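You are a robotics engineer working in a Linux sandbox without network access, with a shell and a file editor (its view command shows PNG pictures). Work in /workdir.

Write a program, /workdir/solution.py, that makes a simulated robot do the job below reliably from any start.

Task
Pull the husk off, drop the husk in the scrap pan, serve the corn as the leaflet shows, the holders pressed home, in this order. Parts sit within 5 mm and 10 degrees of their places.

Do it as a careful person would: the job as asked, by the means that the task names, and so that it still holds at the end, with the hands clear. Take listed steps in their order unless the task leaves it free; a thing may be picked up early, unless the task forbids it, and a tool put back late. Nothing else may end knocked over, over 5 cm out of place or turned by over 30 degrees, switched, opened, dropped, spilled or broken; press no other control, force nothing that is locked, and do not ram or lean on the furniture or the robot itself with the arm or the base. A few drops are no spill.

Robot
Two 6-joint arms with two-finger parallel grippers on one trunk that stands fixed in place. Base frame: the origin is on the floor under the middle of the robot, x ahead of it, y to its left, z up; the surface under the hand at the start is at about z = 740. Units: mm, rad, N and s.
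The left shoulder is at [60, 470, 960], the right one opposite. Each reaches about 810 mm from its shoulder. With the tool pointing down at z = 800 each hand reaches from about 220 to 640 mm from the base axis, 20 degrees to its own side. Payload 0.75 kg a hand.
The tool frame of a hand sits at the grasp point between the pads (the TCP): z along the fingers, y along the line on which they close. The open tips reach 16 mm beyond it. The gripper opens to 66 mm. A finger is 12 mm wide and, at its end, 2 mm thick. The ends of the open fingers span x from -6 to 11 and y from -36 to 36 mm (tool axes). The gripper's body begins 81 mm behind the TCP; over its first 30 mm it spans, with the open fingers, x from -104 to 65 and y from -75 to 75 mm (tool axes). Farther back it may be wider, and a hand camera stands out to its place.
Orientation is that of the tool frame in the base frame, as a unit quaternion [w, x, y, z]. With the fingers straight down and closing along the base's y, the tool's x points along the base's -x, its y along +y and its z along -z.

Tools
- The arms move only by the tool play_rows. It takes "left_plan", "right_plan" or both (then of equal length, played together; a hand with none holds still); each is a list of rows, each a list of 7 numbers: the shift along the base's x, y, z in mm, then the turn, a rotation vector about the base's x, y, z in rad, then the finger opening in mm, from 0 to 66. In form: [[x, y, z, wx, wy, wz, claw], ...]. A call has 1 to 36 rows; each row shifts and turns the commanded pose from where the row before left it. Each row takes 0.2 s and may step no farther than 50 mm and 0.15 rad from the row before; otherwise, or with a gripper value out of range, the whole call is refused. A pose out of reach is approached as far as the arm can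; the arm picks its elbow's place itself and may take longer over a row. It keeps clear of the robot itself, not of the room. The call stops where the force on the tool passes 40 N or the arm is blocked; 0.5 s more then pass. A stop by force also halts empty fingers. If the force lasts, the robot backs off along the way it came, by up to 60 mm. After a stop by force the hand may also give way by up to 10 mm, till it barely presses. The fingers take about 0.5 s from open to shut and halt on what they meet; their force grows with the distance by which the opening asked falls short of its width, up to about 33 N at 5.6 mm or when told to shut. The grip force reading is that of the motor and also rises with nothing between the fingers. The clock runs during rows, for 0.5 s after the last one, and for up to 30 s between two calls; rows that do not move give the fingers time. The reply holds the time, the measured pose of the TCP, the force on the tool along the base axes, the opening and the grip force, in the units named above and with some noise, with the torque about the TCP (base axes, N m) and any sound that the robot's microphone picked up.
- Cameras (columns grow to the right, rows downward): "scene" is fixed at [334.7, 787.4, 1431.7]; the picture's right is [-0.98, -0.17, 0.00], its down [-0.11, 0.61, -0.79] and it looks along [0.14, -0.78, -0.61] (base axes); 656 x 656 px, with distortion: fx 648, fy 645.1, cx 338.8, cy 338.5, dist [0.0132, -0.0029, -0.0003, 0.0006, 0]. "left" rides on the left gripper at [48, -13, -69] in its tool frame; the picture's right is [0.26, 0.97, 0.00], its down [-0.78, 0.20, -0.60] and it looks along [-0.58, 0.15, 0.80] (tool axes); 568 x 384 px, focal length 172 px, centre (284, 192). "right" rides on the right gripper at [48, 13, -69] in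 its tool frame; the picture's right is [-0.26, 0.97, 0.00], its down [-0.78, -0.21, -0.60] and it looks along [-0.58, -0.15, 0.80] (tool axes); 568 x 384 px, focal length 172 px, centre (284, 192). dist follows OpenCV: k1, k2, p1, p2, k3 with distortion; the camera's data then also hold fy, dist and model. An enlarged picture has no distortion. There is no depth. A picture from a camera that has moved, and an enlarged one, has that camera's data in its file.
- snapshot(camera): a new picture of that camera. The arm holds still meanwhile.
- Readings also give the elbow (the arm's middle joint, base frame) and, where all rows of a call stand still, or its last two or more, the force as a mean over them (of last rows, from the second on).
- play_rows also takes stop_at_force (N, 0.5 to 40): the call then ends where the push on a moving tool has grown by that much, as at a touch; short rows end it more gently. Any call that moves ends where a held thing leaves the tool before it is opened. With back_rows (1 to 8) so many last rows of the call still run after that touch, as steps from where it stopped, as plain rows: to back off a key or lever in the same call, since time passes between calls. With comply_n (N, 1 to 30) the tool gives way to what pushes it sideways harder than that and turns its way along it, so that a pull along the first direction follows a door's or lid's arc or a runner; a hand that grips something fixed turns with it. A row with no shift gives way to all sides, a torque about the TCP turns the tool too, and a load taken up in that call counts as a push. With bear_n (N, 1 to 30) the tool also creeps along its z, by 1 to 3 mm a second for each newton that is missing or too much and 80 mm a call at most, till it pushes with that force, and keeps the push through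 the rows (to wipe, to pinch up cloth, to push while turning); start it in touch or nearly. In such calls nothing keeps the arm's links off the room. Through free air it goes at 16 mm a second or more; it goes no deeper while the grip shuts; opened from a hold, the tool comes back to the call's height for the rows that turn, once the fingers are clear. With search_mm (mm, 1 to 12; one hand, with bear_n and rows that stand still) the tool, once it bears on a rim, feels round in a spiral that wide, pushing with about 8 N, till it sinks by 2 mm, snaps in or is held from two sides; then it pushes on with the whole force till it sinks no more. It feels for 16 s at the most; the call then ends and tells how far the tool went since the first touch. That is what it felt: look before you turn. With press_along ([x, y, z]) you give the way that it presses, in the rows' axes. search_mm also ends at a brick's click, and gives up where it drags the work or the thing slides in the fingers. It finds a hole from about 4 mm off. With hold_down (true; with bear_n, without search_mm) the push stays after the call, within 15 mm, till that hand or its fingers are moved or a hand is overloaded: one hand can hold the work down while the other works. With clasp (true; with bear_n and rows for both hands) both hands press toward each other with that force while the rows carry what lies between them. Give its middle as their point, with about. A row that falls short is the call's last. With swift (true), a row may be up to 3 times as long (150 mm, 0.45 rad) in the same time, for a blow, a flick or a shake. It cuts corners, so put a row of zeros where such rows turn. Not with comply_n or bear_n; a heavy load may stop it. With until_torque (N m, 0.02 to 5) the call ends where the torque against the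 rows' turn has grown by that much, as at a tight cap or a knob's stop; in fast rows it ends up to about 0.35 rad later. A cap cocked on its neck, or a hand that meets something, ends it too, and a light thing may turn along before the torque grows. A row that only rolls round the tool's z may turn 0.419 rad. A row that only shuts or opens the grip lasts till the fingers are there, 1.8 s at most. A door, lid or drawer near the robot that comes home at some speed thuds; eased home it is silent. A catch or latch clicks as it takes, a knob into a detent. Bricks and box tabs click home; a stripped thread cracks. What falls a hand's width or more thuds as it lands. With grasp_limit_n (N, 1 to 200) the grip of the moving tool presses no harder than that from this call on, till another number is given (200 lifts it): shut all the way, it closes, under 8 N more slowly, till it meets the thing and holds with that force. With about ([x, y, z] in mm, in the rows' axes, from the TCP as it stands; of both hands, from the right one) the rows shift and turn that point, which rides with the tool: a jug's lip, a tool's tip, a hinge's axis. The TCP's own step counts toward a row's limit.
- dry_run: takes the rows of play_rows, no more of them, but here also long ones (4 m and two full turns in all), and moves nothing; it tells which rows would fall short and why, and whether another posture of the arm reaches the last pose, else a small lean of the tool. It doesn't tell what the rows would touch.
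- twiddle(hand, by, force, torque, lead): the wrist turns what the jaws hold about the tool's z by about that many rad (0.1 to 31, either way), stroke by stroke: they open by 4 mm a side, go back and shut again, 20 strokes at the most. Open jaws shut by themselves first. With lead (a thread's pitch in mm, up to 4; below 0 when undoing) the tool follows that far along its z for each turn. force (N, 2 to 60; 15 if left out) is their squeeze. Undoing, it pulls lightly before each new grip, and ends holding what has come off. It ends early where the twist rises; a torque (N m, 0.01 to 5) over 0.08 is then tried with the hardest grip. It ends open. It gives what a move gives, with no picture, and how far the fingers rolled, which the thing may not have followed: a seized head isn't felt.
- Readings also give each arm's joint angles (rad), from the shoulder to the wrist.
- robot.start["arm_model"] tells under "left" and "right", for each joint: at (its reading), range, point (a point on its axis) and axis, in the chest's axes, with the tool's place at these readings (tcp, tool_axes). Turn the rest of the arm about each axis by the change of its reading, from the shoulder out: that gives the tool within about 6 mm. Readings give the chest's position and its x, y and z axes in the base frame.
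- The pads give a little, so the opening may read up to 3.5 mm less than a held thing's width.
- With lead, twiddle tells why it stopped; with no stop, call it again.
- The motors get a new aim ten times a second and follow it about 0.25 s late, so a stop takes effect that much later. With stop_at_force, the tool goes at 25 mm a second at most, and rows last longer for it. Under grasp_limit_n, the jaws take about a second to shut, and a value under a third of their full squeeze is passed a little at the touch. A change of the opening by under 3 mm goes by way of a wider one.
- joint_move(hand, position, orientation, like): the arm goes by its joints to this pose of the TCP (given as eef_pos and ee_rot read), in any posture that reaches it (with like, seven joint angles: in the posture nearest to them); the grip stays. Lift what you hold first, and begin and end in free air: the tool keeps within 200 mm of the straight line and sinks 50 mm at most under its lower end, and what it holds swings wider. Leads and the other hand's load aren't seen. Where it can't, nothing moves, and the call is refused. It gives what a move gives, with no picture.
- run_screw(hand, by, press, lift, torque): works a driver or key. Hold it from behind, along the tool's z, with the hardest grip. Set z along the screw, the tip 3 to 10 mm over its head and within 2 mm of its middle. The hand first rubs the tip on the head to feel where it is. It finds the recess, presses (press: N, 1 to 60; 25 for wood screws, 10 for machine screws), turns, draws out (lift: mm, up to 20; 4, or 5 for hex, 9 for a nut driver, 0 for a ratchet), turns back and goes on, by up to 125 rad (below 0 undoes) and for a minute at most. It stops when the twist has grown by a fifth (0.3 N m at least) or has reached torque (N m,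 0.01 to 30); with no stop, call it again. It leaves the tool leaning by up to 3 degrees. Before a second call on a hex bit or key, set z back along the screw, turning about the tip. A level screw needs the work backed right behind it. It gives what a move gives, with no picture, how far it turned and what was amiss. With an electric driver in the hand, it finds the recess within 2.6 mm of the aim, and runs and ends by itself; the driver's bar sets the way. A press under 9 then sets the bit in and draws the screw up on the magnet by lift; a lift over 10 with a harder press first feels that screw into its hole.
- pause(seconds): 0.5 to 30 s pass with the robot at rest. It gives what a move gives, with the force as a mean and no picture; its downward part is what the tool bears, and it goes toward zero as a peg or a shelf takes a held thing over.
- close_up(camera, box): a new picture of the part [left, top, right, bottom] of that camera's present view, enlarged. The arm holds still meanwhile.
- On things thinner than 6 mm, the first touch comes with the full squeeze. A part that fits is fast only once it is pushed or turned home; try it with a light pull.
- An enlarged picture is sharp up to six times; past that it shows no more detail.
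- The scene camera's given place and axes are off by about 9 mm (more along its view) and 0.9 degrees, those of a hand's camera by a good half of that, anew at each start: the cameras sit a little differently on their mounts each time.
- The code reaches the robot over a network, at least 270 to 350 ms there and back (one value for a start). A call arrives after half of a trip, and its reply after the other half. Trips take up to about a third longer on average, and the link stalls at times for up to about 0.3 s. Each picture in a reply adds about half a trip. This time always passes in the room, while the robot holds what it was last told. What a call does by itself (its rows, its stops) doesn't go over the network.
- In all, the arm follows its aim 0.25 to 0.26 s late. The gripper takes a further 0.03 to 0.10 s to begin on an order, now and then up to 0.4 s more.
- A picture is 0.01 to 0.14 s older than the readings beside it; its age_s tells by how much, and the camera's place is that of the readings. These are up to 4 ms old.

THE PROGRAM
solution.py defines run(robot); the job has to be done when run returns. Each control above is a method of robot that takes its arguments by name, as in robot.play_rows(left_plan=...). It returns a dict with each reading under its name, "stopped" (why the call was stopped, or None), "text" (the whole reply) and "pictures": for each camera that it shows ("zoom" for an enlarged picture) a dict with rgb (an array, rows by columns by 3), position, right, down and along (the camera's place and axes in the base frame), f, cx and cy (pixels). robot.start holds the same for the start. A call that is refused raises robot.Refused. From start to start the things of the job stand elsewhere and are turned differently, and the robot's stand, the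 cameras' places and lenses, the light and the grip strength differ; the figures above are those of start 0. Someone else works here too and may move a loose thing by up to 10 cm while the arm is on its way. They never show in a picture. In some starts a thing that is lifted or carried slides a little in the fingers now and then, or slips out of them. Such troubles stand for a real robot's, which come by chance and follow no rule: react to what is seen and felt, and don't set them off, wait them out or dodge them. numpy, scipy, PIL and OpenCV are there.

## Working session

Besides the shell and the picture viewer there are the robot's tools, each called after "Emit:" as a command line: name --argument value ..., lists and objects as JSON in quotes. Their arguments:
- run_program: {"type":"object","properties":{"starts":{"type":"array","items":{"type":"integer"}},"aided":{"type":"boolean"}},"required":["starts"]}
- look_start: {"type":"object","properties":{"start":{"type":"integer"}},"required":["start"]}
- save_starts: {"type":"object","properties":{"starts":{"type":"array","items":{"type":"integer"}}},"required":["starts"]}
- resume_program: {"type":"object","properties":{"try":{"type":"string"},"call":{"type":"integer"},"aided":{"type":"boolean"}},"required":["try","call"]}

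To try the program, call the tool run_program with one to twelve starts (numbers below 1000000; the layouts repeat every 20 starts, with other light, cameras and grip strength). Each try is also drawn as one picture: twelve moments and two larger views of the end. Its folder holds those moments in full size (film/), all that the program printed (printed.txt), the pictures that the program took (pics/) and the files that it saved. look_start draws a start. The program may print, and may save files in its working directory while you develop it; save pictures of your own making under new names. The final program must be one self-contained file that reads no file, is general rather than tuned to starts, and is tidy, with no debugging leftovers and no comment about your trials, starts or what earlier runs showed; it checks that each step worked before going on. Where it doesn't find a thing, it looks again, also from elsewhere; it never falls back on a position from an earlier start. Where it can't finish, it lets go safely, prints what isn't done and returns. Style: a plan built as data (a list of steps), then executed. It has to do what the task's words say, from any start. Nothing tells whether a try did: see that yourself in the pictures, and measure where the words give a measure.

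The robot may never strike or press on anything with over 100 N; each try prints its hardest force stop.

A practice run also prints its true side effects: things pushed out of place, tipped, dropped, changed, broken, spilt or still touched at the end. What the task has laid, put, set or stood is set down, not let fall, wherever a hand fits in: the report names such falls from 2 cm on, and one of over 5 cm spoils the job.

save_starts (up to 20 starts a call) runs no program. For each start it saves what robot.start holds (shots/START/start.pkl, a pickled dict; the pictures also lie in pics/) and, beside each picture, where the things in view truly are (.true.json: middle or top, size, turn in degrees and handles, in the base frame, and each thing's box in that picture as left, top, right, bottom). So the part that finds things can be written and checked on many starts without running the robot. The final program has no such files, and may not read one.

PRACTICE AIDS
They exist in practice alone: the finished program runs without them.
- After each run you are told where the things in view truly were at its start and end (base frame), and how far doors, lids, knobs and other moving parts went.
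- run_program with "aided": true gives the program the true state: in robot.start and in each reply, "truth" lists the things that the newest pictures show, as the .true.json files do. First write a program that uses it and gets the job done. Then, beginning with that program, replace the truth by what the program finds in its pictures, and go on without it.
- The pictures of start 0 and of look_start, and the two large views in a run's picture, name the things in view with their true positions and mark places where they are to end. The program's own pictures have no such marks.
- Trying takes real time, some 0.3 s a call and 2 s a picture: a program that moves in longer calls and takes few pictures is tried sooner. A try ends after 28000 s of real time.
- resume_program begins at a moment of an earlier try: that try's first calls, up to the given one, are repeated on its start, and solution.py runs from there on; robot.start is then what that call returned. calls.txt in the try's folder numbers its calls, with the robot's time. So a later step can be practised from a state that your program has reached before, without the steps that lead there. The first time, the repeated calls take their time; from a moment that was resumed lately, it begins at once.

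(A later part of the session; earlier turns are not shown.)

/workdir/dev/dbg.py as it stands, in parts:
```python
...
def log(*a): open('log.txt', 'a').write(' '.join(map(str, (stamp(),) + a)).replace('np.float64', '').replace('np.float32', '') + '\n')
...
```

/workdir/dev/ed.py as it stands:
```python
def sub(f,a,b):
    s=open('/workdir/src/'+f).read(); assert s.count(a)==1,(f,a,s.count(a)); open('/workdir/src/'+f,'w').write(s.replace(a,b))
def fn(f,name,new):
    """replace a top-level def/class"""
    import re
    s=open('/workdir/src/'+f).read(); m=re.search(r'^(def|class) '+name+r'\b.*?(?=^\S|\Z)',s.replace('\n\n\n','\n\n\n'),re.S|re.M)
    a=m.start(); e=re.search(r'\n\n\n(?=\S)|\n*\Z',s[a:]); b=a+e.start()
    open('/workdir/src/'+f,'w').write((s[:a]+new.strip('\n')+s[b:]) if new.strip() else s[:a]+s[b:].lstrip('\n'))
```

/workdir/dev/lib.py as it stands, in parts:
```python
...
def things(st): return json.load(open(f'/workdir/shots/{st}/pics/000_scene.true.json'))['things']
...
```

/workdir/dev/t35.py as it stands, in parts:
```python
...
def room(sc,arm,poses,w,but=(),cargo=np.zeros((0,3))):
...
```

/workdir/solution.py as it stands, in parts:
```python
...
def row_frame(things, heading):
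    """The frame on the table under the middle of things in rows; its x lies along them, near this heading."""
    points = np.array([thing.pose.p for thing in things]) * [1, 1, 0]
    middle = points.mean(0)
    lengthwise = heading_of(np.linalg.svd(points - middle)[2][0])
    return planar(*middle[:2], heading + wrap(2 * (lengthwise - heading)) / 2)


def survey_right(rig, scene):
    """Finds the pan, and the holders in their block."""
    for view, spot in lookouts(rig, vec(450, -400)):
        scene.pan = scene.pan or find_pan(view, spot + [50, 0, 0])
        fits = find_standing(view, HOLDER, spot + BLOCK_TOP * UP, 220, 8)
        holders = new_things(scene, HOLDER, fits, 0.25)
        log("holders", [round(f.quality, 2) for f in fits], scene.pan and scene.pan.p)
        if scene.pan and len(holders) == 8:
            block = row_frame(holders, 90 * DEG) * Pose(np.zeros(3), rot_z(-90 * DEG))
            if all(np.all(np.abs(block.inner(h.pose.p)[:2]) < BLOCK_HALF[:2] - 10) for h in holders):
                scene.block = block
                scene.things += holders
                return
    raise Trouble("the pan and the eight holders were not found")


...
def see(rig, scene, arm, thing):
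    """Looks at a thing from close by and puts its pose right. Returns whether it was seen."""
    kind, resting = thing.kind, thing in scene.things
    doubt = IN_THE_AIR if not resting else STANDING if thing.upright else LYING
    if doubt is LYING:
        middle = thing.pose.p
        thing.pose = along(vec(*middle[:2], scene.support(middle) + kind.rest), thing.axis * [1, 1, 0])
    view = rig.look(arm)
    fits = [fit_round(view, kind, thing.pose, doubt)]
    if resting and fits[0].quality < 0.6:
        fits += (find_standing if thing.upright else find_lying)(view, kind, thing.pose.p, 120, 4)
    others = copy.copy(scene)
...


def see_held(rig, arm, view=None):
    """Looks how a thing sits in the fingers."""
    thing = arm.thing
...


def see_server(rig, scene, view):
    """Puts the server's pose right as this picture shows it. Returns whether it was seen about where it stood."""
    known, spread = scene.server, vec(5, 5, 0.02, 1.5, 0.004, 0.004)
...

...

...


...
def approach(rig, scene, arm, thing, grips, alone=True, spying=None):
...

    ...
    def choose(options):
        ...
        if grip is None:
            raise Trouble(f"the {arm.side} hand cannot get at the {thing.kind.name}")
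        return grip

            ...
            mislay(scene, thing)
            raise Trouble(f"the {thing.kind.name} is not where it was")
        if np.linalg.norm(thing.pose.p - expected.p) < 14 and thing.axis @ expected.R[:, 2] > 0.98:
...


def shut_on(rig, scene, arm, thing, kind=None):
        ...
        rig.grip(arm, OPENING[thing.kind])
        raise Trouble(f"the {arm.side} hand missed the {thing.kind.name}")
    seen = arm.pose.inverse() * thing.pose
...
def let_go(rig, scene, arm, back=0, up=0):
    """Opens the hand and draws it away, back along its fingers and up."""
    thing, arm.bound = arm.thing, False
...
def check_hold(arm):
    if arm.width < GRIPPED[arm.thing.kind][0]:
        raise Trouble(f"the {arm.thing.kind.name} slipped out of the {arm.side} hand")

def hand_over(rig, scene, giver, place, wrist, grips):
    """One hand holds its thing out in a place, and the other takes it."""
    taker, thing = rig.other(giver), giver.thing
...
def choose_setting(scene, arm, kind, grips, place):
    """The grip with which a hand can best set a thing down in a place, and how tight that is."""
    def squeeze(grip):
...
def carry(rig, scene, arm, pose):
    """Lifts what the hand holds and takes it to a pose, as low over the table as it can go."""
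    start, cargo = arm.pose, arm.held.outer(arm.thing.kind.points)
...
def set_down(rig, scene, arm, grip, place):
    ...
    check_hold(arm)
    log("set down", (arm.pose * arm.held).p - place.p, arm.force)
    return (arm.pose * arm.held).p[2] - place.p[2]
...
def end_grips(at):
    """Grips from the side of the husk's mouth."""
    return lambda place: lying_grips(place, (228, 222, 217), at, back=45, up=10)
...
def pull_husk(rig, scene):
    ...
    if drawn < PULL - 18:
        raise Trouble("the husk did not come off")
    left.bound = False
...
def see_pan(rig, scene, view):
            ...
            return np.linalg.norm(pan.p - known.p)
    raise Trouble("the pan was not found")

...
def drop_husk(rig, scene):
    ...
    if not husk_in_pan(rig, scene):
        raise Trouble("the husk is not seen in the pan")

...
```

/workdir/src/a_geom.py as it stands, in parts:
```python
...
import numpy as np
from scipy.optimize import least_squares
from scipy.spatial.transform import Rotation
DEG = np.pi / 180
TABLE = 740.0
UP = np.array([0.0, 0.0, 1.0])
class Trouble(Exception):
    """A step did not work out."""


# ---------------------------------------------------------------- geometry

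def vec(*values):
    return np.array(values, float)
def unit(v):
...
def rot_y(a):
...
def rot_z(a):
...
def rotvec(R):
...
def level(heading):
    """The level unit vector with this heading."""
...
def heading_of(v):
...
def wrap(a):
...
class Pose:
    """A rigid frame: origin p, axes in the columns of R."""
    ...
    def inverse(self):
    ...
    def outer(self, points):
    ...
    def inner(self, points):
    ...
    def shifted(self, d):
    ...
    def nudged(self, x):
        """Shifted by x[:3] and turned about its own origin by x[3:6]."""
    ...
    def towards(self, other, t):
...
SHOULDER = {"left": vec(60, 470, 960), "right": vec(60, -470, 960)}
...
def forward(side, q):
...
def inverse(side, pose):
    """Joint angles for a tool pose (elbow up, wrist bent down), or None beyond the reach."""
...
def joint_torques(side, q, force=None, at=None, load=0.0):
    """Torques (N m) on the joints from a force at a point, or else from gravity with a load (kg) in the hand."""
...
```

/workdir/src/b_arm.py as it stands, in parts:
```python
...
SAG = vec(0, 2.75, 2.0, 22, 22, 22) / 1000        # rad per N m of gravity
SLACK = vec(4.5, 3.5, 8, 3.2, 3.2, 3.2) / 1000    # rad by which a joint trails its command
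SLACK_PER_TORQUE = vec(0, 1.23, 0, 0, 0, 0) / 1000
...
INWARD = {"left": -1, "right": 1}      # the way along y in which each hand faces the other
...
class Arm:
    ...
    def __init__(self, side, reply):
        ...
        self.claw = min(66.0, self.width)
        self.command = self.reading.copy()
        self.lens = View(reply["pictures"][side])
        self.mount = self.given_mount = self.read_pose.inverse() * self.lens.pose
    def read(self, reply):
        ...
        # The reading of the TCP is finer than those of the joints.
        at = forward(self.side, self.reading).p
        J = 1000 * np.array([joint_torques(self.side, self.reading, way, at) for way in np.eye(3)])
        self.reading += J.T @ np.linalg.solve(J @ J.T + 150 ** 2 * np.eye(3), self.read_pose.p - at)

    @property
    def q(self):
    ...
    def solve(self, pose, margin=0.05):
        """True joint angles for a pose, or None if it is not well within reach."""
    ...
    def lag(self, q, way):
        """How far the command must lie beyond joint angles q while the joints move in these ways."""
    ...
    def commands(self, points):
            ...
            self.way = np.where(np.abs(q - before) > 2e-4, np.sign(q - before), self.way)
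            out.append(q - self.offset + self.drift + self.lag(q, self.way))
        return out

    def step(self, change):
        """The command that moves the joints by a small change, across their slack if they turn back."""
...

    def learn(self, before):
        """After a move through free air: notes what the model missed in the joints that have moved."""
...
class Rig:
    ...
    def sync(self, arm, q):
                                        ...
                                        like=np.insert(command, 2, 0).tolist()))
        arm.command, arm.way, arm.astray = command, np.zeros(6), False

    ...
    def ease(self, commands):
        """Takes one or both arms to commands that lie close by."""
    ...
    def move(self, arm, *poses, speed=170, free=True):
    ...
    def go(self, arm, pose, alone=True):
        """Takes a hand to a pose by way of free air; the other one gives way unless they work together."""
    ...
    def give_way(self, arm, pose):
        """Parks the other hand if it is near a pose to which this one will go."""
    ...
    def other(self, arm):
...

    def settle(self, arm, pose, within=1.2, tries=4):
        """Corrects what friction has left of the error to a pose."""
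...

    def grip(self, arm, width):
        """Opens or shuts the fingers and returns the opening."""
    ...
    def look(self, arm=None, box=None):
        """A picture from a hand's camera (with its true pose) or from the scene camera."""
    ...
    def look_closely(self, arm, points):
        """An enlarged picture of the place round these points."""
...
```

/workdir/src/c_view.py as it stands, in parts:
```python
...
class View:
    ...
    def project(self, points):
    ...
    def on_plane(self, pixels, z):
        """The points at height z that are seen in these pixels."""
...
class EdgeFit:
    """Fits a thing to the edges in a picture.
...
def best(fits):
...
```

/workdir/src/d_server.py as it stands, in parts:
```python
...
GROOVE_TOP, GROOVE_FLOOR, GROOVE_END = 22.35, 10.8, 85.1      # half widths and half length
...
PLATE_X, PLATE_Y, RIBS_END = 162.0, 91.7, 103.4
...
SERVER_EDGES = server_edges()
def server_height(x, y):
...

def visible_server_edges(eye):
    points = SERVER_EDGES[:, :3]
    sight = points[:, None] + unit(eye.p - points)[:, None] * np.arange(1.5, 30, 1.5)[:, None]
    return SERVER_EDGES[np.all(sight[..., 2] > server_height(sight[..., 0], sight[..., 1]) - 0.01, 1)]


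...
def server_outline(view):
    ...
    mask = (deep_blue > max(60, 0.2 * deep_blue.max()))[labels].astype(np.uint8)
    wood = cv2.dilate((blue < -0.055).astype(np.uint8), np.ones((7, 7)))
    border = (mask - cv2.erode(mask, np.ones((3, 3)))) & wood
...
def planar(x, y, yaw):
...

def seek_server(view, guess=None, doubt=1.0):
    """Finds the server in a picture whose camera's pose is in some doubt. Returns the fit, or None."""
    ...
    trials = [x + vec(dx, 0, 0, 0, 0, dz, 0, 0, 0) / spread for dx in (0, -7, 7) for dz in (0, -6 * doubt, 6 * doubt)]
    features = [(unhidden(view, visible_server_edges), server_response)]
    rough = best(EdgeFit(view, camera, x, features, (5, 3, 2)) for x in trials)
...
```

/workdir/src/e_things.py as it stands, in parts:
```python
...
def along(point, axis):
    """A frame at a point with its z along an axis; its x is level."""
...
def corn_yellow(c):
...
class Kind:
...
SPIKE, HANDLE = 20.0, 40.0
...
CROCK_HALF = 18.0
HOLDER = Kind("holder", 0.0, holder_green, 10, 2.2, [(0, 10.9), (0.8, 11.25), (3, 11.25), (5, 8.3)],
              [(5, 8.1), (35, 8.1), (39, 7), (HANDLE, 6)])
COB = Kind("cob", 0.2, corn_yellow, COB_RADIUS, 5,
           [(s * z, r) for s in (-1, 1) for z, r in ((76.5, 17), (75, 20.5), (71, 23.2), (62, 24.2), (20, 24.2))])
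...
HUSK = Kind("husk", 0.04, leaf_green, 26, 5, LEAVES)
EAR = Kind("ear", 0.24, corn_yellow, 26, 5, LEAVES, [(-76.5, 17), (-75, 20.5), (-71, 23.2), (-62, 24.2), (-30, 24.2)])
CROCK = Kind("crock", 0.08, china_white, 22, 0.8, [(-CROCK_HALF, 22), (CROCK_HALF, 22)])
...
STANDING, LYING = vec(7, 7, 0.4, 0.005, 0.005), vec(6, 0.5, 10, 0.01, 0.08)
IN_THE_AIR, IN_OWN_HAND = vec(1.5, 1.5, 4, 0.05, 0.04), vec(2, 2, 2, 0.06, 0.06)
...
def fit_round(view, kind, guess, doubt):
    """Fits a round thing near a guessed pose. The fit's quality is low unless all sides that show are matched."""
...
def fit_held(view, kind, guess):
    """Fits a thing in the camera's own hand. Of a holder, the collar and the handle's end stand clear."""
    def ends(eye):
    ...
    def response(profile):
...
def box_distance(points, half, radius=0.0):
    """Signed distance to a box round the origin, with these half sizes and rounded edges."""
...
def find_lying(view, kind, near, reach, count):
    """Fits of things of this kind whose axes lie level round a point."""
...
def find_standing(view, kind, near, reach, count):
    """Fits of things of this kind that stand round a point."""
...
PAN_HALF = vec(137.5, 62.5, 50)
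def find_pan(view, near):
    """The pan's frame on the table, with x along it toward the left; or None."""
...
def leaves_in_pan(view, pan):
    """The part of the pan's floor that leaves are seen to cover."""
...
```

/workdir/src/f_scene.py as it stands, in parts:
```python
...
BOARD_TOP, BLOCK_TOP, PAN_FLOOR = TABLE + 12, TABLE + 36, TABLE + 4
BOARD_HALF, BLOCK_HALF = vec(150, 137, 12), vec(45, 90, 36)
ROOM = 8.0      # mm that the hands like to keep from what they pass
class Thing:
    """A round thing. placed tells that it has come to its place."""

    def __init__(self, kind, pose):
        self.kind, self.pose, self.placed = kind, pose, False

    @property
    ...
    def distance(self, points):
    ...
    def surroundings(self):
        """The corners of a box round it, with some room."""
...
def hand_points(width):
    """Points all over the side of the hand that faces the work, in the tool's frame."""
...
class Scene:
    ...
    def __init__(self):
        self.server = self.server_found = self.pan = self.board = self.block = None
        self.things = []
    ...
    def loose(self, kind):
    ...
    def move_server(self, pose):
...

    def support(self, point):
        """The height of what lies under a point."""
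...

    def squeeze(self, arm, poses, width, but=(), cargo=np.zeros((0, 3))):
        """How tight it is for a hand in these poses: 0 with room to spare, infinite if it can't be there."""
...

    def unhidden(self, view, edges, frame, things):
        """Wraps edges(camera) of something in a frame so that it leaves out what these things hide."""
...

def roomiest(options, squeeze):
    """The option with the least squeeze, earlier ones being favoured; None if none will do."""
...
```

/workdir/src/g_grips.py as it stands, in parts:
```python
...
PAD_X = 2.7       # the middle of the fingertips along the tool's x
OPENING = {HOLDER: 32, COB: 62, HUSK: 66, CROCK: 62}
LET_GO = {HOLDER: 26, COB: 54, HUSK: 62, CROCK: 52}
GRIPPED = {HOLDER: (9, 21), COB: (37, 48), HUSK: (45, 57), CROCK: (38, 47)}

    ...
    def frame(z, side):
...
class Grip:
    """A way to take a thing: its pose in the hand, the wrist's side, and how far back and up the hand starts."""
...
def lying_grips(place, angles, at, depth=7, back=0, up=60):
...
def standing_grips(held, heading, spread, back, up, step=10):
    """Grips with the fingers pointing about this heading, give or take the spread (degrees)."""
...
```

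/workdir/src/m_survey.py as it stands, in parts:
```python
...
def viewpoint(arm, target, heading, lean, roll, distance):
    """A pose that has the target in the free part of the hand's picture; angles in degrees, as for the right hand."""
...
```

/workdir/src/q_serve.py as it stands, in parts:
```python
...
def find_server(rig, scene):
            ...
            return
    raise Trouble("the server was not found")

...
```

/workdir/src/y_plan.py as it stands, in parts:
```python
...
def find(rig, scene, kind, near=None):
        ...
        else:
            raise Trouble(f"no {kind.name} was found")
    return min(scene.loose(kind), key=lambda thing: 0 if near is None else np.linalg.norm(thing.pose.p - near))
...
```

```bash
cd /workdir; cp -r src dev/src_021; python3 - <<'E'
exec(open('/workdir/dev/ed.py').read())
sub('a_geom.py','import least_squares','import least_squares, lsq_linear')
sub('a_geom.py','''    """A step did not work out."""
''','''    """A step did not work out."""


class Setback(Trouble):
    """What the step before did has come undone."""
''')
open('/workdir/src/a_geom.py','a').write('''

def jacobian(side, q):
    """How the TCP moves with the joints, in mm per rad."""
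    at = forward(side, q).p
    return 1000 * np.array([joint_torques(side, q, way, at) for way in np.eye(3)])
''')
f='b_arm.py'
sub(f,'SLACK = vec(4.5, 3.5, 8, 3.2, 3.2, 3.2) / 1000    #','SLACK = vec(5.5, 3.5, 8, 2.0, 1.8, 5.0) / 1000    #')
sub(f,'''        self.command = self.reading.copy()
''','''        self.command = self.aim = self.reading.copy()      # what the robot is told, and where that should lead
        self.trim = np.zeros(3)        # the shift by which errors have been made up for since the last long move
''')
sub(f,'''        at = forward(self.side, self.reading).p
        J = 1000 * np.array([joint_torques(self.side, self.reading, way, at) for way in np.eye(3)])
        self.reading += J.T @ np.linalg.solve(J @ J.T + 150 ** 2 * np.eye(3), self.read_pose.p - at)
''','''        J, rest = jacobian(self.side, self.reading), self.read_pose.p - forward(self.side, self.reading).p
        self.reading += J.T @ np.linalg.solve(J @ J.T + 80 ** 2 * np.eye(3), rest)
''')
sub(f,'''            out.append(q - self.offset + self.drift + self.lag(q, self.way))
        return out
''','''            out.append(q - self.offset + self.drift + self.lag(q, self.way))
        self.aim, self.trim = points[-1], np.zeros(3)
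        return out
''')
sub(f,'''    def learn(self, before):''','''    def amended(self, change, shift):
        """Adds a small shift of the tool to a change of the joints.

        The wrist, which has little slack, does most of it; the other joints turn back only if they must."""
        J = jacobian(self.side, self.q)
        roll = 100 * vec(0, 0, 0, np.cos(self.q[4]), 0, 1)
        costs, wanted = np.vstack([J, roll, np.diag([100, 100, 100, 10, 10, 3])]), np.r_[shift, np.zeros(7)]
        way = np.where(np.abs(change) > 3e-4, np.sign(change), self.way) * [1, 1, 1, 0, 0, 0]
        more = lsq_linear(costs, wanted, (np.where(way > 0, -change, -1), np.where(way < 0, -change, 1)), "bvls").x
        if np.linalg.norm(J @ more - shift) > 0.2 + 0.4 * np.linalg.norm(shift):
            more = np.linalg.lstsq(costs, wanted, rcond=None)[0]
        return change + more

    @property
    def error(self):
        """How far the tool, or what it holds, is from where it should be."""
        point = self.held.p if self.thing else np.zeros(3)
        return self.pose.outer(point) - forward(self.side, self.aim).outer(point)

    def steer(self, pose, pressing=np.zeros(3)):
        """The command for a short step to a pose. It makes up for the error, except in the way that it presses."""
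        aim = inverse(self.side, pose)
        if aim is None:
            raise Trouble(f"the {self.side} hand cannot reach {pose.p.round()}")
        trim = np.clip(self.trim - 0.8 * (self.error - (self.error @ pressing) * pressing), -7, 7)
        change = self.amended(aim - self.aim, trim - self.trim)
        self.aim, self.trim = aim, trim
        return self.step(change)

    def learn(self, before):''')
sub(f,'''        arm.command, arm.way, arm.astray = command, np.zeros(6), False''','''        arm.command, arm.aim, arm.way, arm.astray = command, q, np.zeros(6), False''')
s=open('/workdir/src/'+f).read(); a=s.index('    def settle('); b=s.index('    def grip(')
open('/workdir/src/'+f,'w').write(s[:a]+'''    def settle(self, arm, pose, within=1.2):
        """Corrects what friction has left of the error to a pose."""
        for _ in range(4):
            if np.linalg.norm(arm.error) < within:
                break
            self.ease({arm: arm.steer(pose)})

'''+s[b:])

f='d_server.py'
sub(f,'''def visible_server_edges(eye):
    points = SERVER_EDGES[:, :3]
    sight = points[:, None] + unit(eye.p - points)[:, None] * np.arange(1.5, 30, 1.5)[:, None]
    return SERVER_EDGES[np.all(sight[..., 2] > server_height(sight[..., 0], sight[..., 1]) - 0.01, 1)]
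''','''def server_feature(view, things):
    """The server's edges, less those that it, the fingers or these things (in its frame) hide; and their response."""
    def visible(eye):
        points = SERVER_EDGES[:, None, :3]
        near, far = (points + unit(eye.p - points) * mm[:, None] for mm in (np.arange(1.5, 30, 1.5), np.arange(0, 100, 4)))
        clear = [near[..., 2] > server_height(near[..., 0], near[..., 1]) - 0.01] + [t.distance(far) > 2 for t in things]
        return SERVER_EDGES[np.hstack(clear).all(1)]

    return unhidden(view, visible), server_response
''')
sub(f,'''    wood = cv2.dilate((blue < -0.055).astype(np.uint8), np.ones((7, 7)))''','''    wood = cv2.dilate(((blue < -0.055) & (corn_yellow(view.image) < 0.07)).astype(np.uint8), np.ones((7, 7)))''')
sub(f,'def seek_server(view, guess=None, doubt=1.0):','def seek_server(view, guess=None, doubt=1.0, served=()):')
sub(f,'features = [(unhidden(view, visible_server_edges), server_response)]','features = [server_feature(view, served)]')

f='f_scene.py'
sub(f,'BOARD_HALF, BLOCK_HALF = vec(150, 137, 12), vec(45, 90, 36)','BOARD_HALF, BLOCK_HALF, TRAY_HALF = vec(150, 137, 12), vec(45, 90, 36), vec(60, 135, 12)')
sub(f,'''    """A round thing. placed tells that it has come to its place."""

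    def __init__(self, kind, pose):
        self.kind, self.pose, self.placed = kind, pose, False
''','''    """A round thing."""

    def __init__(self, kind, pose):
        self.kind, self.pose = kind, pose
        self.placed = False     # it has come to its place
        self.doubted = False    # it may have been pushed since it was seen
        self.holders = {}       # of a cob: those that stick in it, by the side

    def seen_from(self, frame):
        return Thing(self.kind, frame.inverse() * self.pose)
''')
sub(f,'self.pan = self.board = self.block = None','self.pan = None\n        self.board = self.tray = self.block = None      # the cobs\' board, the holders\' board and the block on it')
s=open('/workdir/src/'+f).read(); a=s.index('    def support('); b=s.index('    def squeeze('); c=s.index('    def unhidden('); d=s.index('def roomiest')
open('/workdir/src/'+f,'w').write(s[:a]+'''    def boxes(self):
        """The pan and the boards: frame, half sizes and the height at which things rest on them."""
        boxes = ((self.pan, PAN_HALF, PAN_FLOOR), (self.block, BLOCK_HALF, BLOCK_TOP),
                 (self.tray, TRAY_HALF, BOARD_TOP), (self.board, BOARD_HALF, BOARD_TOP))
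        return [box for box in boxes if box[0]]

    def support(self, points):
        """The heights of what lies under these points."""
        heights = [TABLE + server_height(*self.server.inner(points).T[:2])]
        heights += [top * np.all(np.abs(frame.inner(points)[:, :2]) < half[:2], 1) for frame, half, top in self.boxes()]
        return np.max(heights, 0)

    def at_rest(self, kind, pose):
        """The pose of a lying thing once it is level and on what is under it."""
        height = self.support(pose.outer(np.outer(0.8 * np.linspace(*kind.ends, 9), UP))).max() + kind.rest
        return along(vec(*pose.p[:2], height), pose.R[:, 2] * [1, 1, 0])

    def distances(self, points, but=()):
        """How near these points come to the table, the server, and each box and thing."""
        x, y, z = self.server.inner(points).T
        found = [z, np.maximum(np.maximum(np.abs(x) - PLATE_X, np.abs(y) - PLATE_Y), z - server_height(x, y))]
        found += [box_distance(frame.inner(points), half) for frame, half, _ in self.boxes()]
        found += [thing.distance(points) for thing in self.things if thing not in but]
        return np.array([d.min() for d in found])

'''+s[b:c].rstrip()+'\n\n\n'+s[d:])

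f='g_grips.py'
sub(f,'''OPENING = {HOLDER: 32, COB: 62, HUSK: 66, CROCK: 62}
LET_GO = {HOLDER: 26, COB: 54, HUSK: 62, CROCK: 52}
GRIPPED = {HOLDER: (9, 21), COB: (37, 48), HUSK: (45, 57), CROCK: (38, 47)}''','''OPENING = {HOLDER: 32, COB: 62, EAR: 66, HUSK: 66, CROCK: 62}
LET_GO = {HOLDER: 26, COB: 54, EAR: 62, HUSK: 62, CROCK: 52}
GRIPPED = {HOLDER: (9, 21), COB: (35, 48), EAR: (37, 57), HUSK: (40, 57), CROCK: (35, 47)}''')
E
cat > src/n_handle.py <<'E'


# ---------------------------------------------------------------- looking things up

LOOKOUTS = [("right", 450, -290), ("left", 440, 255), ("right", 430, -70), ("left", 430, 70),
            ("right", 380, -380), ("left", 380, 390), ("right", 540, -200), ("left", 540, 200),
            ("right", 330, -170), ("left", 330, 170), ("left", 520, 400)]
FOOT = {HOLDER: BLOCK_TOP, CROCK: BOARD_TOP + CROCK_HALF}      # the height of the frames of things that stand


def lookouts(rig, near):
    """Yields pictures of the table from one place after another, those near a point first, and their middles."""
    for side, x, y in sorted(LOOKOUTS, key=lambda spot: np.hypot(spot[1] - near[0], spot[2] - near[1])):
        arm = getattr(rig, side)
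        rig.go(arm, viewpoint(arm, vec(x, y, TABLE + 35), 90, 12, 0, 370))
        yield rig.look(arm), vec(x, y, 0)


def new_things(known, kind, fits, least):
    """Things for the good fits that do not belong to any known one, best first."""
    found = []
    for fit in sorted(fits, key=lambda fit: -fit.quality):
        core = fit.pose.outer(np.outer(kind.ends.mean() + np.ptp(kind.ends) * vec(-0.3, 0, 0.3), UP))
        if fit.quality > least and all(other.distance(core).min() > 0 for other in known + found):
            found.append(Thing(kind, fit.pose))
    return found


def row_frame(things, heading):
    """The frame on the table under the middle of things in rows; its x lies along them, near this heading."""
    points = np.array([thing.pose.p for thing in things]) * [1, 1, 0]
    middle = points.mean(0)
    lengthwise = heading_of(np.linalg.svd(points - middle)[2][0])
    return planar(*middle[:2], heading + wrap(2 * (lengthwise - heading)) / 2)


def survey_right(rig, scene):
    """Finds the pan, and the holders in their block."""
    for view, spot in lookouts(rig, vec(450, -400)):
        scene.pan = scene.pan or find_pan(view, spot + [50, 0, 0])
        fits = find_standing(view, HOLDER, spot + BLOCK_TOP * UP, 220, 8)
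        holders = new_things([], HOLDER, fits, 0.25)
        log("holders", [round(f.quality, 2) for f in fits], scene.pan and scene.pan.p)
        if scene.pan and len(holders) == 8:
            block = row_frame(holders, 90 * DEG) * Pose(np.zeros(3), rot_z(-90 * DEG))
            if all(np.all(np.abs(block.inner(h.pose.p)[:2]) < BLOCK_HALF[:2] - 10) for h in holders):
                scene.block, scene.tray = block, block.shifted(-36 * block.R[:, 1])
                scene.things += holders
                return
    raise Trouble("the pan and the eight holders were not found")


def survey_left(rig, scene):
    """Finds the ear, the bare cobs and their board."""
    for view, spot in lookouts(rig, vec(440, 280)):
        found = []
        for kind, count in ((EAR, 1), (COB, 3)):
            fits = find_lying(view, kind, spot + (BOARD_TOP + kind.rest) * UP, 220, 6)
            log(kind.name, [round(f.quality, 2) for f in fits])
            found += new_things(found, kind, fits, 0.3)[:count]
        if len(found) == 4:
            row = row_frame(found[1:], 0)
            scene.board = row.shifted(row.R @ vec(-39, 48, 0))
            scene.things += found
            return
    raise Trouble("the ear and the three bare cobs were not found")


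def search(rig, scene, kind, near):
    """Looks from one place after another until no thing of this kind is lost, or all places are tried."""
    for view, spot in lookouts(rig, near):
        fits = find_standing(view, kind, spot + FOOT[kind] * UP, 220, 10) if kind in FOOT else []
        if kind is not CROCK:
            fits += find_lying(view, kind, spot + (TABLE + 8 + kind.rest) * UP, 220, 12)
        log("search", kind.name, view.name[:4], [round(f.quality, 2) for f in fits])
        for thing in new_things(scene.things, kind, fits, 0.22):
            lost = [other for other in scene.lost if other.kind is kind]
            if lost and confirm(rig, scene, view, thing):
                scene.things.append(thing)
                scene.lost.remove(lost[0])
        if not any(other.kind is kind for other in scene.lost):
            return


def confirm(rig, scene, view, thing):
    """Tells by an enlarged picture whether a thing is there, and is not just a known one seen against the table."""
    if not thing.upright:
        middle = thing.pose.outer(thing.kind.ends.mean() * UP)
        height = scene.at_rest(thing.kind, thing.pose).p[2]
        thing.pose = thing.pose.shifted(view.on_plane(view.project(middle), height) - middle)
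    middle = thing.pose.outer(thing.kind.ends.mean() * UP)
    sight = middle + np.outer(np.arange(0, 70, 4), unit(view.pose.p - middle))
    if any(other.distance(sight).min() < 0 for other in scene.things if other.kind is thing.kind):
        return False
    fit = fit_round(rig.look_closely(view.arm, thing.surroundings()), thing.kind, thing.pose,
                    STANDING if thing.upright else LYING)
    log("confirm", thing.kind.name, round(fit.quality, 2), fit.pose.p, fit.pose.R[:, 2])
    thing.pose = fit.pose
    return fit.quality > 0.4


def find(rig, scene, kind):
    """The loose things of a kind; lost ones are looked for first."""
    for thing in scene.lost:
        if thing.kind is kind:
            search(rig, scene, kind, thing.pose.p)
            break
    if not scene.loose(kind):
        raise Trouble(f"no {kind.name} was found")
    return scene.loose(kind)


def mislay(scene, *things):
    for thing in things:
        if thing in scene.things:
            scene.things.remove(thing)
            scene.lost.append(thing)


def see(rig, scene, arm, thing):
    """Looks at a thing from close by and puts its pose right. Returns whether it was seen."""
    kind, resting = thing.kind, thing in scene.things
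    doubt = IN_THE_AIR if not resting else STANDING if thing.upright else LYING
    if doubt is LYING and not thing.placed:
        thing.pose = scene.at_rest(kind, thing.pose)
    view = rig.look(arm)
    fits = [fit_round(view, kind, thing.pose, doubt)]
    if resting and not thing.placed and fits[0].quality < 0.6:
        fits += (find_standing if thing.upright else find_lying)(view, kind, thing.pose.p, 120, 4)
    others = [other for other in scene.things if other is not thing and other.kind is kind]
    found = new_things(others, kind, fits, 0.42)
    log("see", kind.name, view.name[:4], [round(f.quality, 2) for f in fits[:3]], found and (found[0].pose.p - thing.pose.p).round(1))
    if found:
        axis = found[0].axis * (np.sign(found[0].axis @ thing.axis) if kind is COB else 1)
        thing.pose = along(found[0].pose.p, axis)
    return bool(found)


def see_held(rig, arm, view=None):
    """Looks how a thing sits in the fingers."""
    thing = arm.thing
    thing.pose = arm.pose * arm.held
    view = view or rig.look_closely(arm, thing.surroundings())
    fit = fit_held(view, thing.kind, arm.pose * arm.held)
    if fit.quality < 0.6:
        pads = Pose(vec(PAD_X, 0, 7), np.eye(3))
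        slips = [pads * Pose(vec(x, 0, z), rot_y(a * DEG)) * pads.inverse() * arm.held
                 for x in (0, -7, 7) for z in (0, 5) for a in (0, -18, 18)]
        fit = best(fit_held(view, thing.kind, arm.pose * held) for held in slips)
    log("held", thing.kind.name, view.name[:4], round(fit.quality, 2), (arm.pose.inverse() * fit.pose).p - arm.held.p, np.round(np.arccos(-(arm.pose.inverse() * fit.pose).R[2, 2]) / DEG))
    if fit.quality > 0.4:
        thing.pose, arm.held = fit.pose, arm.pose.inverse() * fit.pose


def see_server(rig, scene, view):
    """Puts the server's pose right as this picture shows it. Returns whether it was seen about where it stood."""
    known, spread = scene.server, vec(5, 5, 1.5, 0.004, 0.004, 0.02)
    held = [Thing(arm.thing.kind, arm.pose * arm.held) for arm in rig.arms if arm.thing]
    feature = server_feature(view, [thing.seen_from(known) for thing in scene.things + held])
    fit = EdgeFit(view, lambda x: known.nudged(x * spread).inverse() * view.pose, np.zeros(6), [feature], (7, 4, 2, 1.2))
    log("server", view.name[:4], round(fit.share, 2), round(fit.score), fit.x * spread * [1, 1, 1, 57, 57, 57])
    if fit.share < 0.3 or fit.score < 15:
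        return False
    across = np.abs(fit.points[:, 1]) > GROOVE_END - 1
    if fit.good[across].sum() < 0.35 * across.sum() - 1:
        return False
    seen, middle = known.nudged(fit.x * spread), fit.points[fit.good].mean(0)
    under, yaw = view.on_plane(view.project(seen.outer(middle)), TABLE + middle[2]), heading_of(seen.R[:, 0])
    scene.move_server(planar(*(under - rot_z(yaw) @ middle)[:2], yaw))
    return True


def find_server(rig, scene):
    """Looks for the server from other places: where it stood, or else anywhere."""
    for view, _ in lookouts(rig, scene.server.p):
        if see_server(rig, scene, view):
            return
        served = [thing.seen_from(scene.server) for thing in scene.things if thing.placed]
        fit = seek_server(view, doubt=0.3, served=served)
        if fit:
            scene.move_server(fit.server)
            see_server(rig, scene, view)
            scene.server_found = scene.server
            return
    raise Trouble("the server was not found")


def check_server(rig, scene, arm):
    """Looks how the server stands from where a hand is, and returns the picture.

    If the server isn't made out, it is looked for from elsewhere, and the hand comes back to it."""
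    view, beside = rig.look(arm), scene.server.inverse() * arm.pose
    if not see_server(rig, scene, view):
        find_server(rig, scene)
        rig.go(arm, scene.server * beside)
        view = rig.look(arm)
        see_server(rig, scene, view)
    return view


# ---------------------------------------------------------------- taking and leaving

def choose_grip(scene, arm, thing, grips, place=None):
    """The roomiest of the ways that grips(place) lists to take a thing; or None."""
    place = place or thing.pose
    return roomiest(grips(place), lambda grip: scene.squeeze(arm, [grip.pose(place, away) for away in (0, 0.5, 1)],
                                                             OPENING[thing.kind], [thing]))


def approach(rig, scene, arm, thing, grips, spying):
    """Brings the open hand close to a thing, by sight, and returns the grip to take it with."""
    def come(options):
        grip = choose_grip(scene, arm, thing, options)
        if grip is None:
            raise Trouble(f"the {arm.side} hand cannot get at the {thing.kind.name}")
        rig.go(arm, grip.pose(thing.pose, 1), alone=thing in scene.loose(thing.kind))
        return grip

    arm.claw = OPENING[thing.kind]
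    for _ in range(4):
        grip, expected = come(spying or grips), thing.pose
        if not see(rig, scene, arm, thing):
            mislay(scene, *[thing] * (not thing.placed))
            raise Trouble(f"the {thing.kind.name} is not where it was")
        if np.linalg.norm(thing.pose.p - expected.p) < 14 and thing.axis @ expected.R[:, 2] > 0.98:
            return come(grips) if spying else grip
        if thing.kind is HOLDER and thing.upright:
            mislay(scene, *[holder for holder in scene.loose(HOLDER) if holder.upright])
            raise Trouble("the holders do not stand as they did")
    raise Trouble(f"the {thing.kind.name} does not keep still")


def take(rig, scene, arm, thing, grips, spying=None):
    """Takes hold of a thing.

    grips(pose) lists the ways to do so, the best first. The hand looks from where it starts, or else from where
    one of the spying grips would start."""
    grip = approach(rig, scene, arm, thing, grips, spying)
    narrow, wide = GRIPPED[thing.kind]
    try:
        rig.move(arm, grip.pose(thing.pose, 0.7), grip.pose(thing.pose), speed=55)
        rig.settle(arm, grip.pose(thing.pose))
        if not narrow < rig.grip(arm, 0) < wide:
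            raise Trouble(f"the {arm.side} hand missed the {thing.kind.name}")
    except Trouble:
        log("missed", arm.width)
        rig.grip(arm, OPENING[thing.kind])
        rig.move(arm, grip.pose(thing.pose, 1), speed=55, free=False)
        raise
    log("shut", arm.side, thing.kind.name, arm.width, arm.error)
    seen = arm.pose.inverse() * thing.pose
    arm.thing, arm.held = thing, along(seen.p * [1, 0, 1], seen.R[:, 2] * [1, 0, 1])
    if thing in scene.things:
        scene.things.remove(thing)


def let_go(rig, scene, arm, back=0, up=0):
    """Opens the hand and draws it away, back along its fingers and up."""
    thing, arm.thing, arm.bound = arm.thing, None, False
    if thing is not rig.other(arm).thing:
        thing.pose = along((arm.pose * arm.held).p, (arm.pose * arm.held).R[:, 2])
        scene.things.append(thing)
    rig.grip(arm, LET_GO[thing.kind])
    rig.move(arm, arm.pose.shifted(up * UP - back * arm.pose.R[:, 2]), speed=90, free=False)
    return thing


def slipped(arm):
    return arm.thing and arm.width < GRIPPED[arm.thing.kind][0]


def check_hold(*arms):
    for arm in arms:
        if slipped(arm):
            raise Trouble(f"the {arm.thing.kind.name} slipped out of the {arm.side} hand")


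def hand_over(rig, scene, giver, place, wrist, grips):
    """One hand holds its thing out in a place, and the other takes it."""
    taker, thing = rig.other(giver), giver.thing
    rig.go(giver, aim(giver.held, place, wrist))
    check_hold(giver)
    thing.pose = giver.pose * giver.held
    take(rig, scene, taker, thing, grips)
    let_go(rig, scene, giver, back=50)
    check_hold(taker)


def choose_setting(scene, arm, kind, grips, place):
    """The grip with which a hand can best set a thing down in a place, and how tight that is."""
    def squeeze(grip):
        return scene.squeeze(arm, [grip.pose(place).shifted(up * UP) for up in (0, 15, 30)], LET_GO[kind])

    grip = roomiest(grips, squeeze)
    return grip, squeeze(grip) if grip else np.inf


def carry(rig, scene, arm, pose):
    """Lifts what the hand holds and takes it to a pose, as low over the table as it can go."""
    start, cargo = arm.pose, arm.held.outer(arm.thing.kind.points)
    for rise in range(24, 80, 12):
        first = start.shifted(rise * UP)
        last = pose.shifted(max(first.p[2] - pose.p[2], 0) * UP)
        way = [first.towards(last, t) for t in np.linspace(0, 1, 30)]
        smooth = np.linalg.norm(rotvec(pose.R @ start.R.T)) < 100 * DEG and not arm.astray
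        if smooth and scene.squeeze(arm, way, arm.width, cargo=cargo) < 10:
            rig.give_way(arm, pose)
            rig.move(arm, first, last, pose, speed=130)
            break
    else:
        rig.go(arm, pose)
    check_hold(arm)


def set_down(rig, arm, wrist, place):
    """Lowers what the hand holds into a place from just above it. Returns how far above that it has stopped."""
    pose = aim(arm.held, place, wrist)
    rig.move(arm, pose.shifted(max(arm.pose.p[2] - pose.p[2], 18) * UP), pose.shifted(17 * UP), speed=45)
    for height in (14, 11.5, 9.5):
        rig.ease({arm: arm.steer(pose.shifted(height * UP))})
    rig.settle(arm, pose.shifted(9.5 * UP), within=0.6)
    log("hover", arm.error)
    for height in (5, 1.5, -1.5):
        rig.ease({arm: arm.steer(pose.shifted(height * UP), UP)})
    check_hold(arm)
    log("set down", (arm.pose * arm.held).p - place.p, arm.force)
    return (arm.pose * arm.held).p[2] - place.p[2]


def stands_in_hand(arm):
    """Whether what a hand holds is gripped from its top."""
    return arm.thing.kind in FOOT and abs(arm.held.R[2, 2]) > 0.7


def free_places(scene, kind, axes, near):
    """Yields poses with one of these axes in which a thing rests flat and clear of all else, near a point first."""
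    spots = [vec(x, y, 0) for x in range(290, 560, 12) for y in range(-380, 381, 12)]
    for spot, axis in itertools.product(sorted(spots, key=lambda spot: np.linalg.norm((spot - near)[:2])), axes):
        body = along(spot, axis).outer(kind.points[::4])
        heights = scene.support(body + 8 * unit((body - body.mean(0)) * [1, 1, 0]))
        lift = heights[0] - (body[:, 2].min() if axis[2] else -kind.rest)
        if np.all(heights == heights[0]) and heights[0] in (TABLE, BOARD_TOP, BLOCK_TOP) and body[:, 0].min() > 270:
            if scene.distances(body + (lift + 12) * UP).min() > 7:
                yield along(spot + lift * UP, axis)


def put_aside(rig, scene, arm, near, hardship=lambda place: 0):
    """Sets what a hand holds down in a free place near a point; hardship(place) tells how unfit one is."""
    kind, standing = arm.thing.kind, stands_in_hand(arm)

    def setting(place):
        if standing:
            grips = standing_grips(arm.held, heading_of(place.p - SHOULDER[arm.side]), 30, 0, 0, 15)
            place = place.shifted((SPIKE if kind is HOLDER else 0) * UP)
        else:
            grips = [Grip(arm.held, UP)]
            tips = grips[0].pose(place).outer(hand_points(arm.width))[:, 2].min()
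            place = place.shifted(np.clip(place.p[2] - kind.rest + 1 - tips, 0, 15) * UP)
        return place, *choose_setting(scene, arm, kind, grips, place)

    axes = [UP] if standing else [level(a * DEG) for a in (90, -90, 180)]
    settings = (setting(place) for place in free_places(scene, kind, axes, near))
    chosen = roomiest(list(itertools.islice((s for s in settings if s[1]), 25)), lambda s: s[2] + hardship(s[0]))
    if chosen is None:
        raise Trouble(f"there is no place to set the {kind.name} down")
    place, grip, _ = chosen
    log("aside", place.p, place.R[:, 2])
    carry(rig, scene, arm, grip.pose(place).shifted(22 * UP))
    set_down(rig, arm, grip.wrist, place)
    thing = let_go(rig, scene, arm, up=50)
    if kind is CROCK:
        thing.pose = along(vec(*thing.pose.p[:2], place.p[2]), UP)
    elif standing:
        mislay(scene, thing)


def empty_hand(rig, scene, arm):
    if arm.thing:
        put_aside(rig, scene, arm, vec(380, -200 * INWARD[arm.side], 0))
E
cat > src/p_husk.py <<'E'


# ---------------------------------------------------------------- the husk

BARE_END, PULL = -55, 135      # where the cob is held, along its axis, and how far the husk is drawn


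def husk_grips(place):
    return lying_grips(place, (60, 52), 55)


def end_grips(at):
    """Grips from the side of the husk's mouth."""
    return lambda place: lying_grips(place, (228, 222, 217), at, back=45, up=10)


def bring_within_reach(rig, scene, ear):
    """The left hand draws the ear along its axis until the right one can get at the bare end, and the husk has room.

    Where no such move will do, it lifts the ear and lays it where one will."""
    left, right = rig.arms

    def workable(place):
        drawn = [aim(left.held, place.shifted(mm * place.R[:, 2] + 2 * UP), -left.pose.R[:, 2]) for mm in (0, 70, PULL)]
        return (scene.squeeze(left, drawn, left.width) < np.inf and
                all(choose_grip(scene, right, ear, end_grips(at), place) for at in (BARE_END, BARE_END + 12)))

    for mm in range(0, 140, 10):
        if workable(ear.pose.shifted(-mm * ear.axis)):
            if mm:
                rig.move(left, left.pose.shifted(-mm * ear.axis), speed=40, free=False)
            ear.pose = left.pose * left.held
            return
    left.bound = False
    put_aside(rig, scene, left, vec(340, 240, 0), lambda place: 0 if place.R[1, 2] > 0.9 else np.inf)
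    raise Trouble("the right hand could not reach the bare end of the cob")


def pull_husk(rig, scene):
    left, right = rig.arms
    ear = left.thing or find(rig, scene, EAR)[0]
    if not left.thing:
        take(rig, scene, left, ear, husk_grips)
    left.bound = True
    bring_within_reach(rig, scene, ear)
    take(rig, scene, right, ear, end_grips(BARE_END))
    right.bound = True
    if right.width > GRIPPED[COB][1]:
        raise Trouble("the right hand has caught the husk")
    rig.move(left, left.pose.shifted(PULL * ear.axis + 2 * UP), speed=45, free=False)
    check_hold(left, right)
    drawn = ((left.pose * left.held).p - (right.pose * right.held).p) @ ear.axis
    log("drawn", drawn)
    if drawn < PULL - 18:
        raise Trouble("the husk did not come off")
    left.thing, left.bound = Thing(HUSK, left.pose * left.held), False
    right.thing = Thing(COB, right.pose * right.held)
    rig.move(right, right.pose.shifted(-4 * UP), speed=25, free=False)
    let_go(rig, scene, right, back=45, up=15)


def look_into_pan(rig, scene):
    """Puts the pan's place right, and returns whether the husk lies in it."""
    arm, known = rig.right, scene.pan
    rig.go(arm, viewpoint(arm, known.p + 30 * UP, 90, 20, 0, 300))
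    for view in itertools.chain([rig.look(arm)], (view for view, _ in lookouts(rig, known.p))):
        pan = find_pan(view, known.p)
        if pan:
            scene.pan = pan
            log("pan", view.name[:4], pan.p - known.p, round(leaves_in_pan(view, pan), 2))
            return leaves_in_pan(view, pan) > 0.09
    raise Trouble("the pan was not found")


def drop_husk(rig, scene):
    left, right = rig.arms
    if not right.thing and look_into_pan(rig, scene) and not left.thing:
        scene.lost = [thing for thing in scene.lost if thing.kind is not HUSK]
        scene.things = [thing for thing in scene.things if thing.kind is not HUSK]
        return
    if not left.thing and not right.thing:
        husk = find(rig, scene, HUSK)[0]
        direct = choose_grip(scene, right, husk, end_grips(-10))
        take(rig, scene, *((right, husk, end_grips(-10)) if direct else (left, husk, husk_grips)))
    if left.thing:
        hand_over(rig, scene, left, along(vec(380, 100, 850), level(85 * DEG)), UP, end_grips(-10))

    def in_pan():
        return aim(right.held, along(scene.pan.outer([-62, 0, 44]), scene.pan.R[:, 0]), UP)

    rig.go(right, in_pan().shifted(vec(-140, -40, 190)))
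    pan = find_pan(rig.look(right), scene.pan.p)
    log("pan again", pan and pan.p - scene.pan.p)
    if pan and np.linalg.norm(pan.p - scene.pan.p) > 12:
        scene.pan = pan
    rig.go(right, in_pan().shifted(90 * UP))
    check_hold(right)
    rig.move(right, in_pan(), speed=80)
    husk = let_go(rig, scene, right, up=110)
    mislay(scene, husk)
    if not look_into_pan(rig, scene):
        raise Trouble("the husk is not seen in the pan")
    scene.lost.remove(husk)
E
```

```text
(no output)
```

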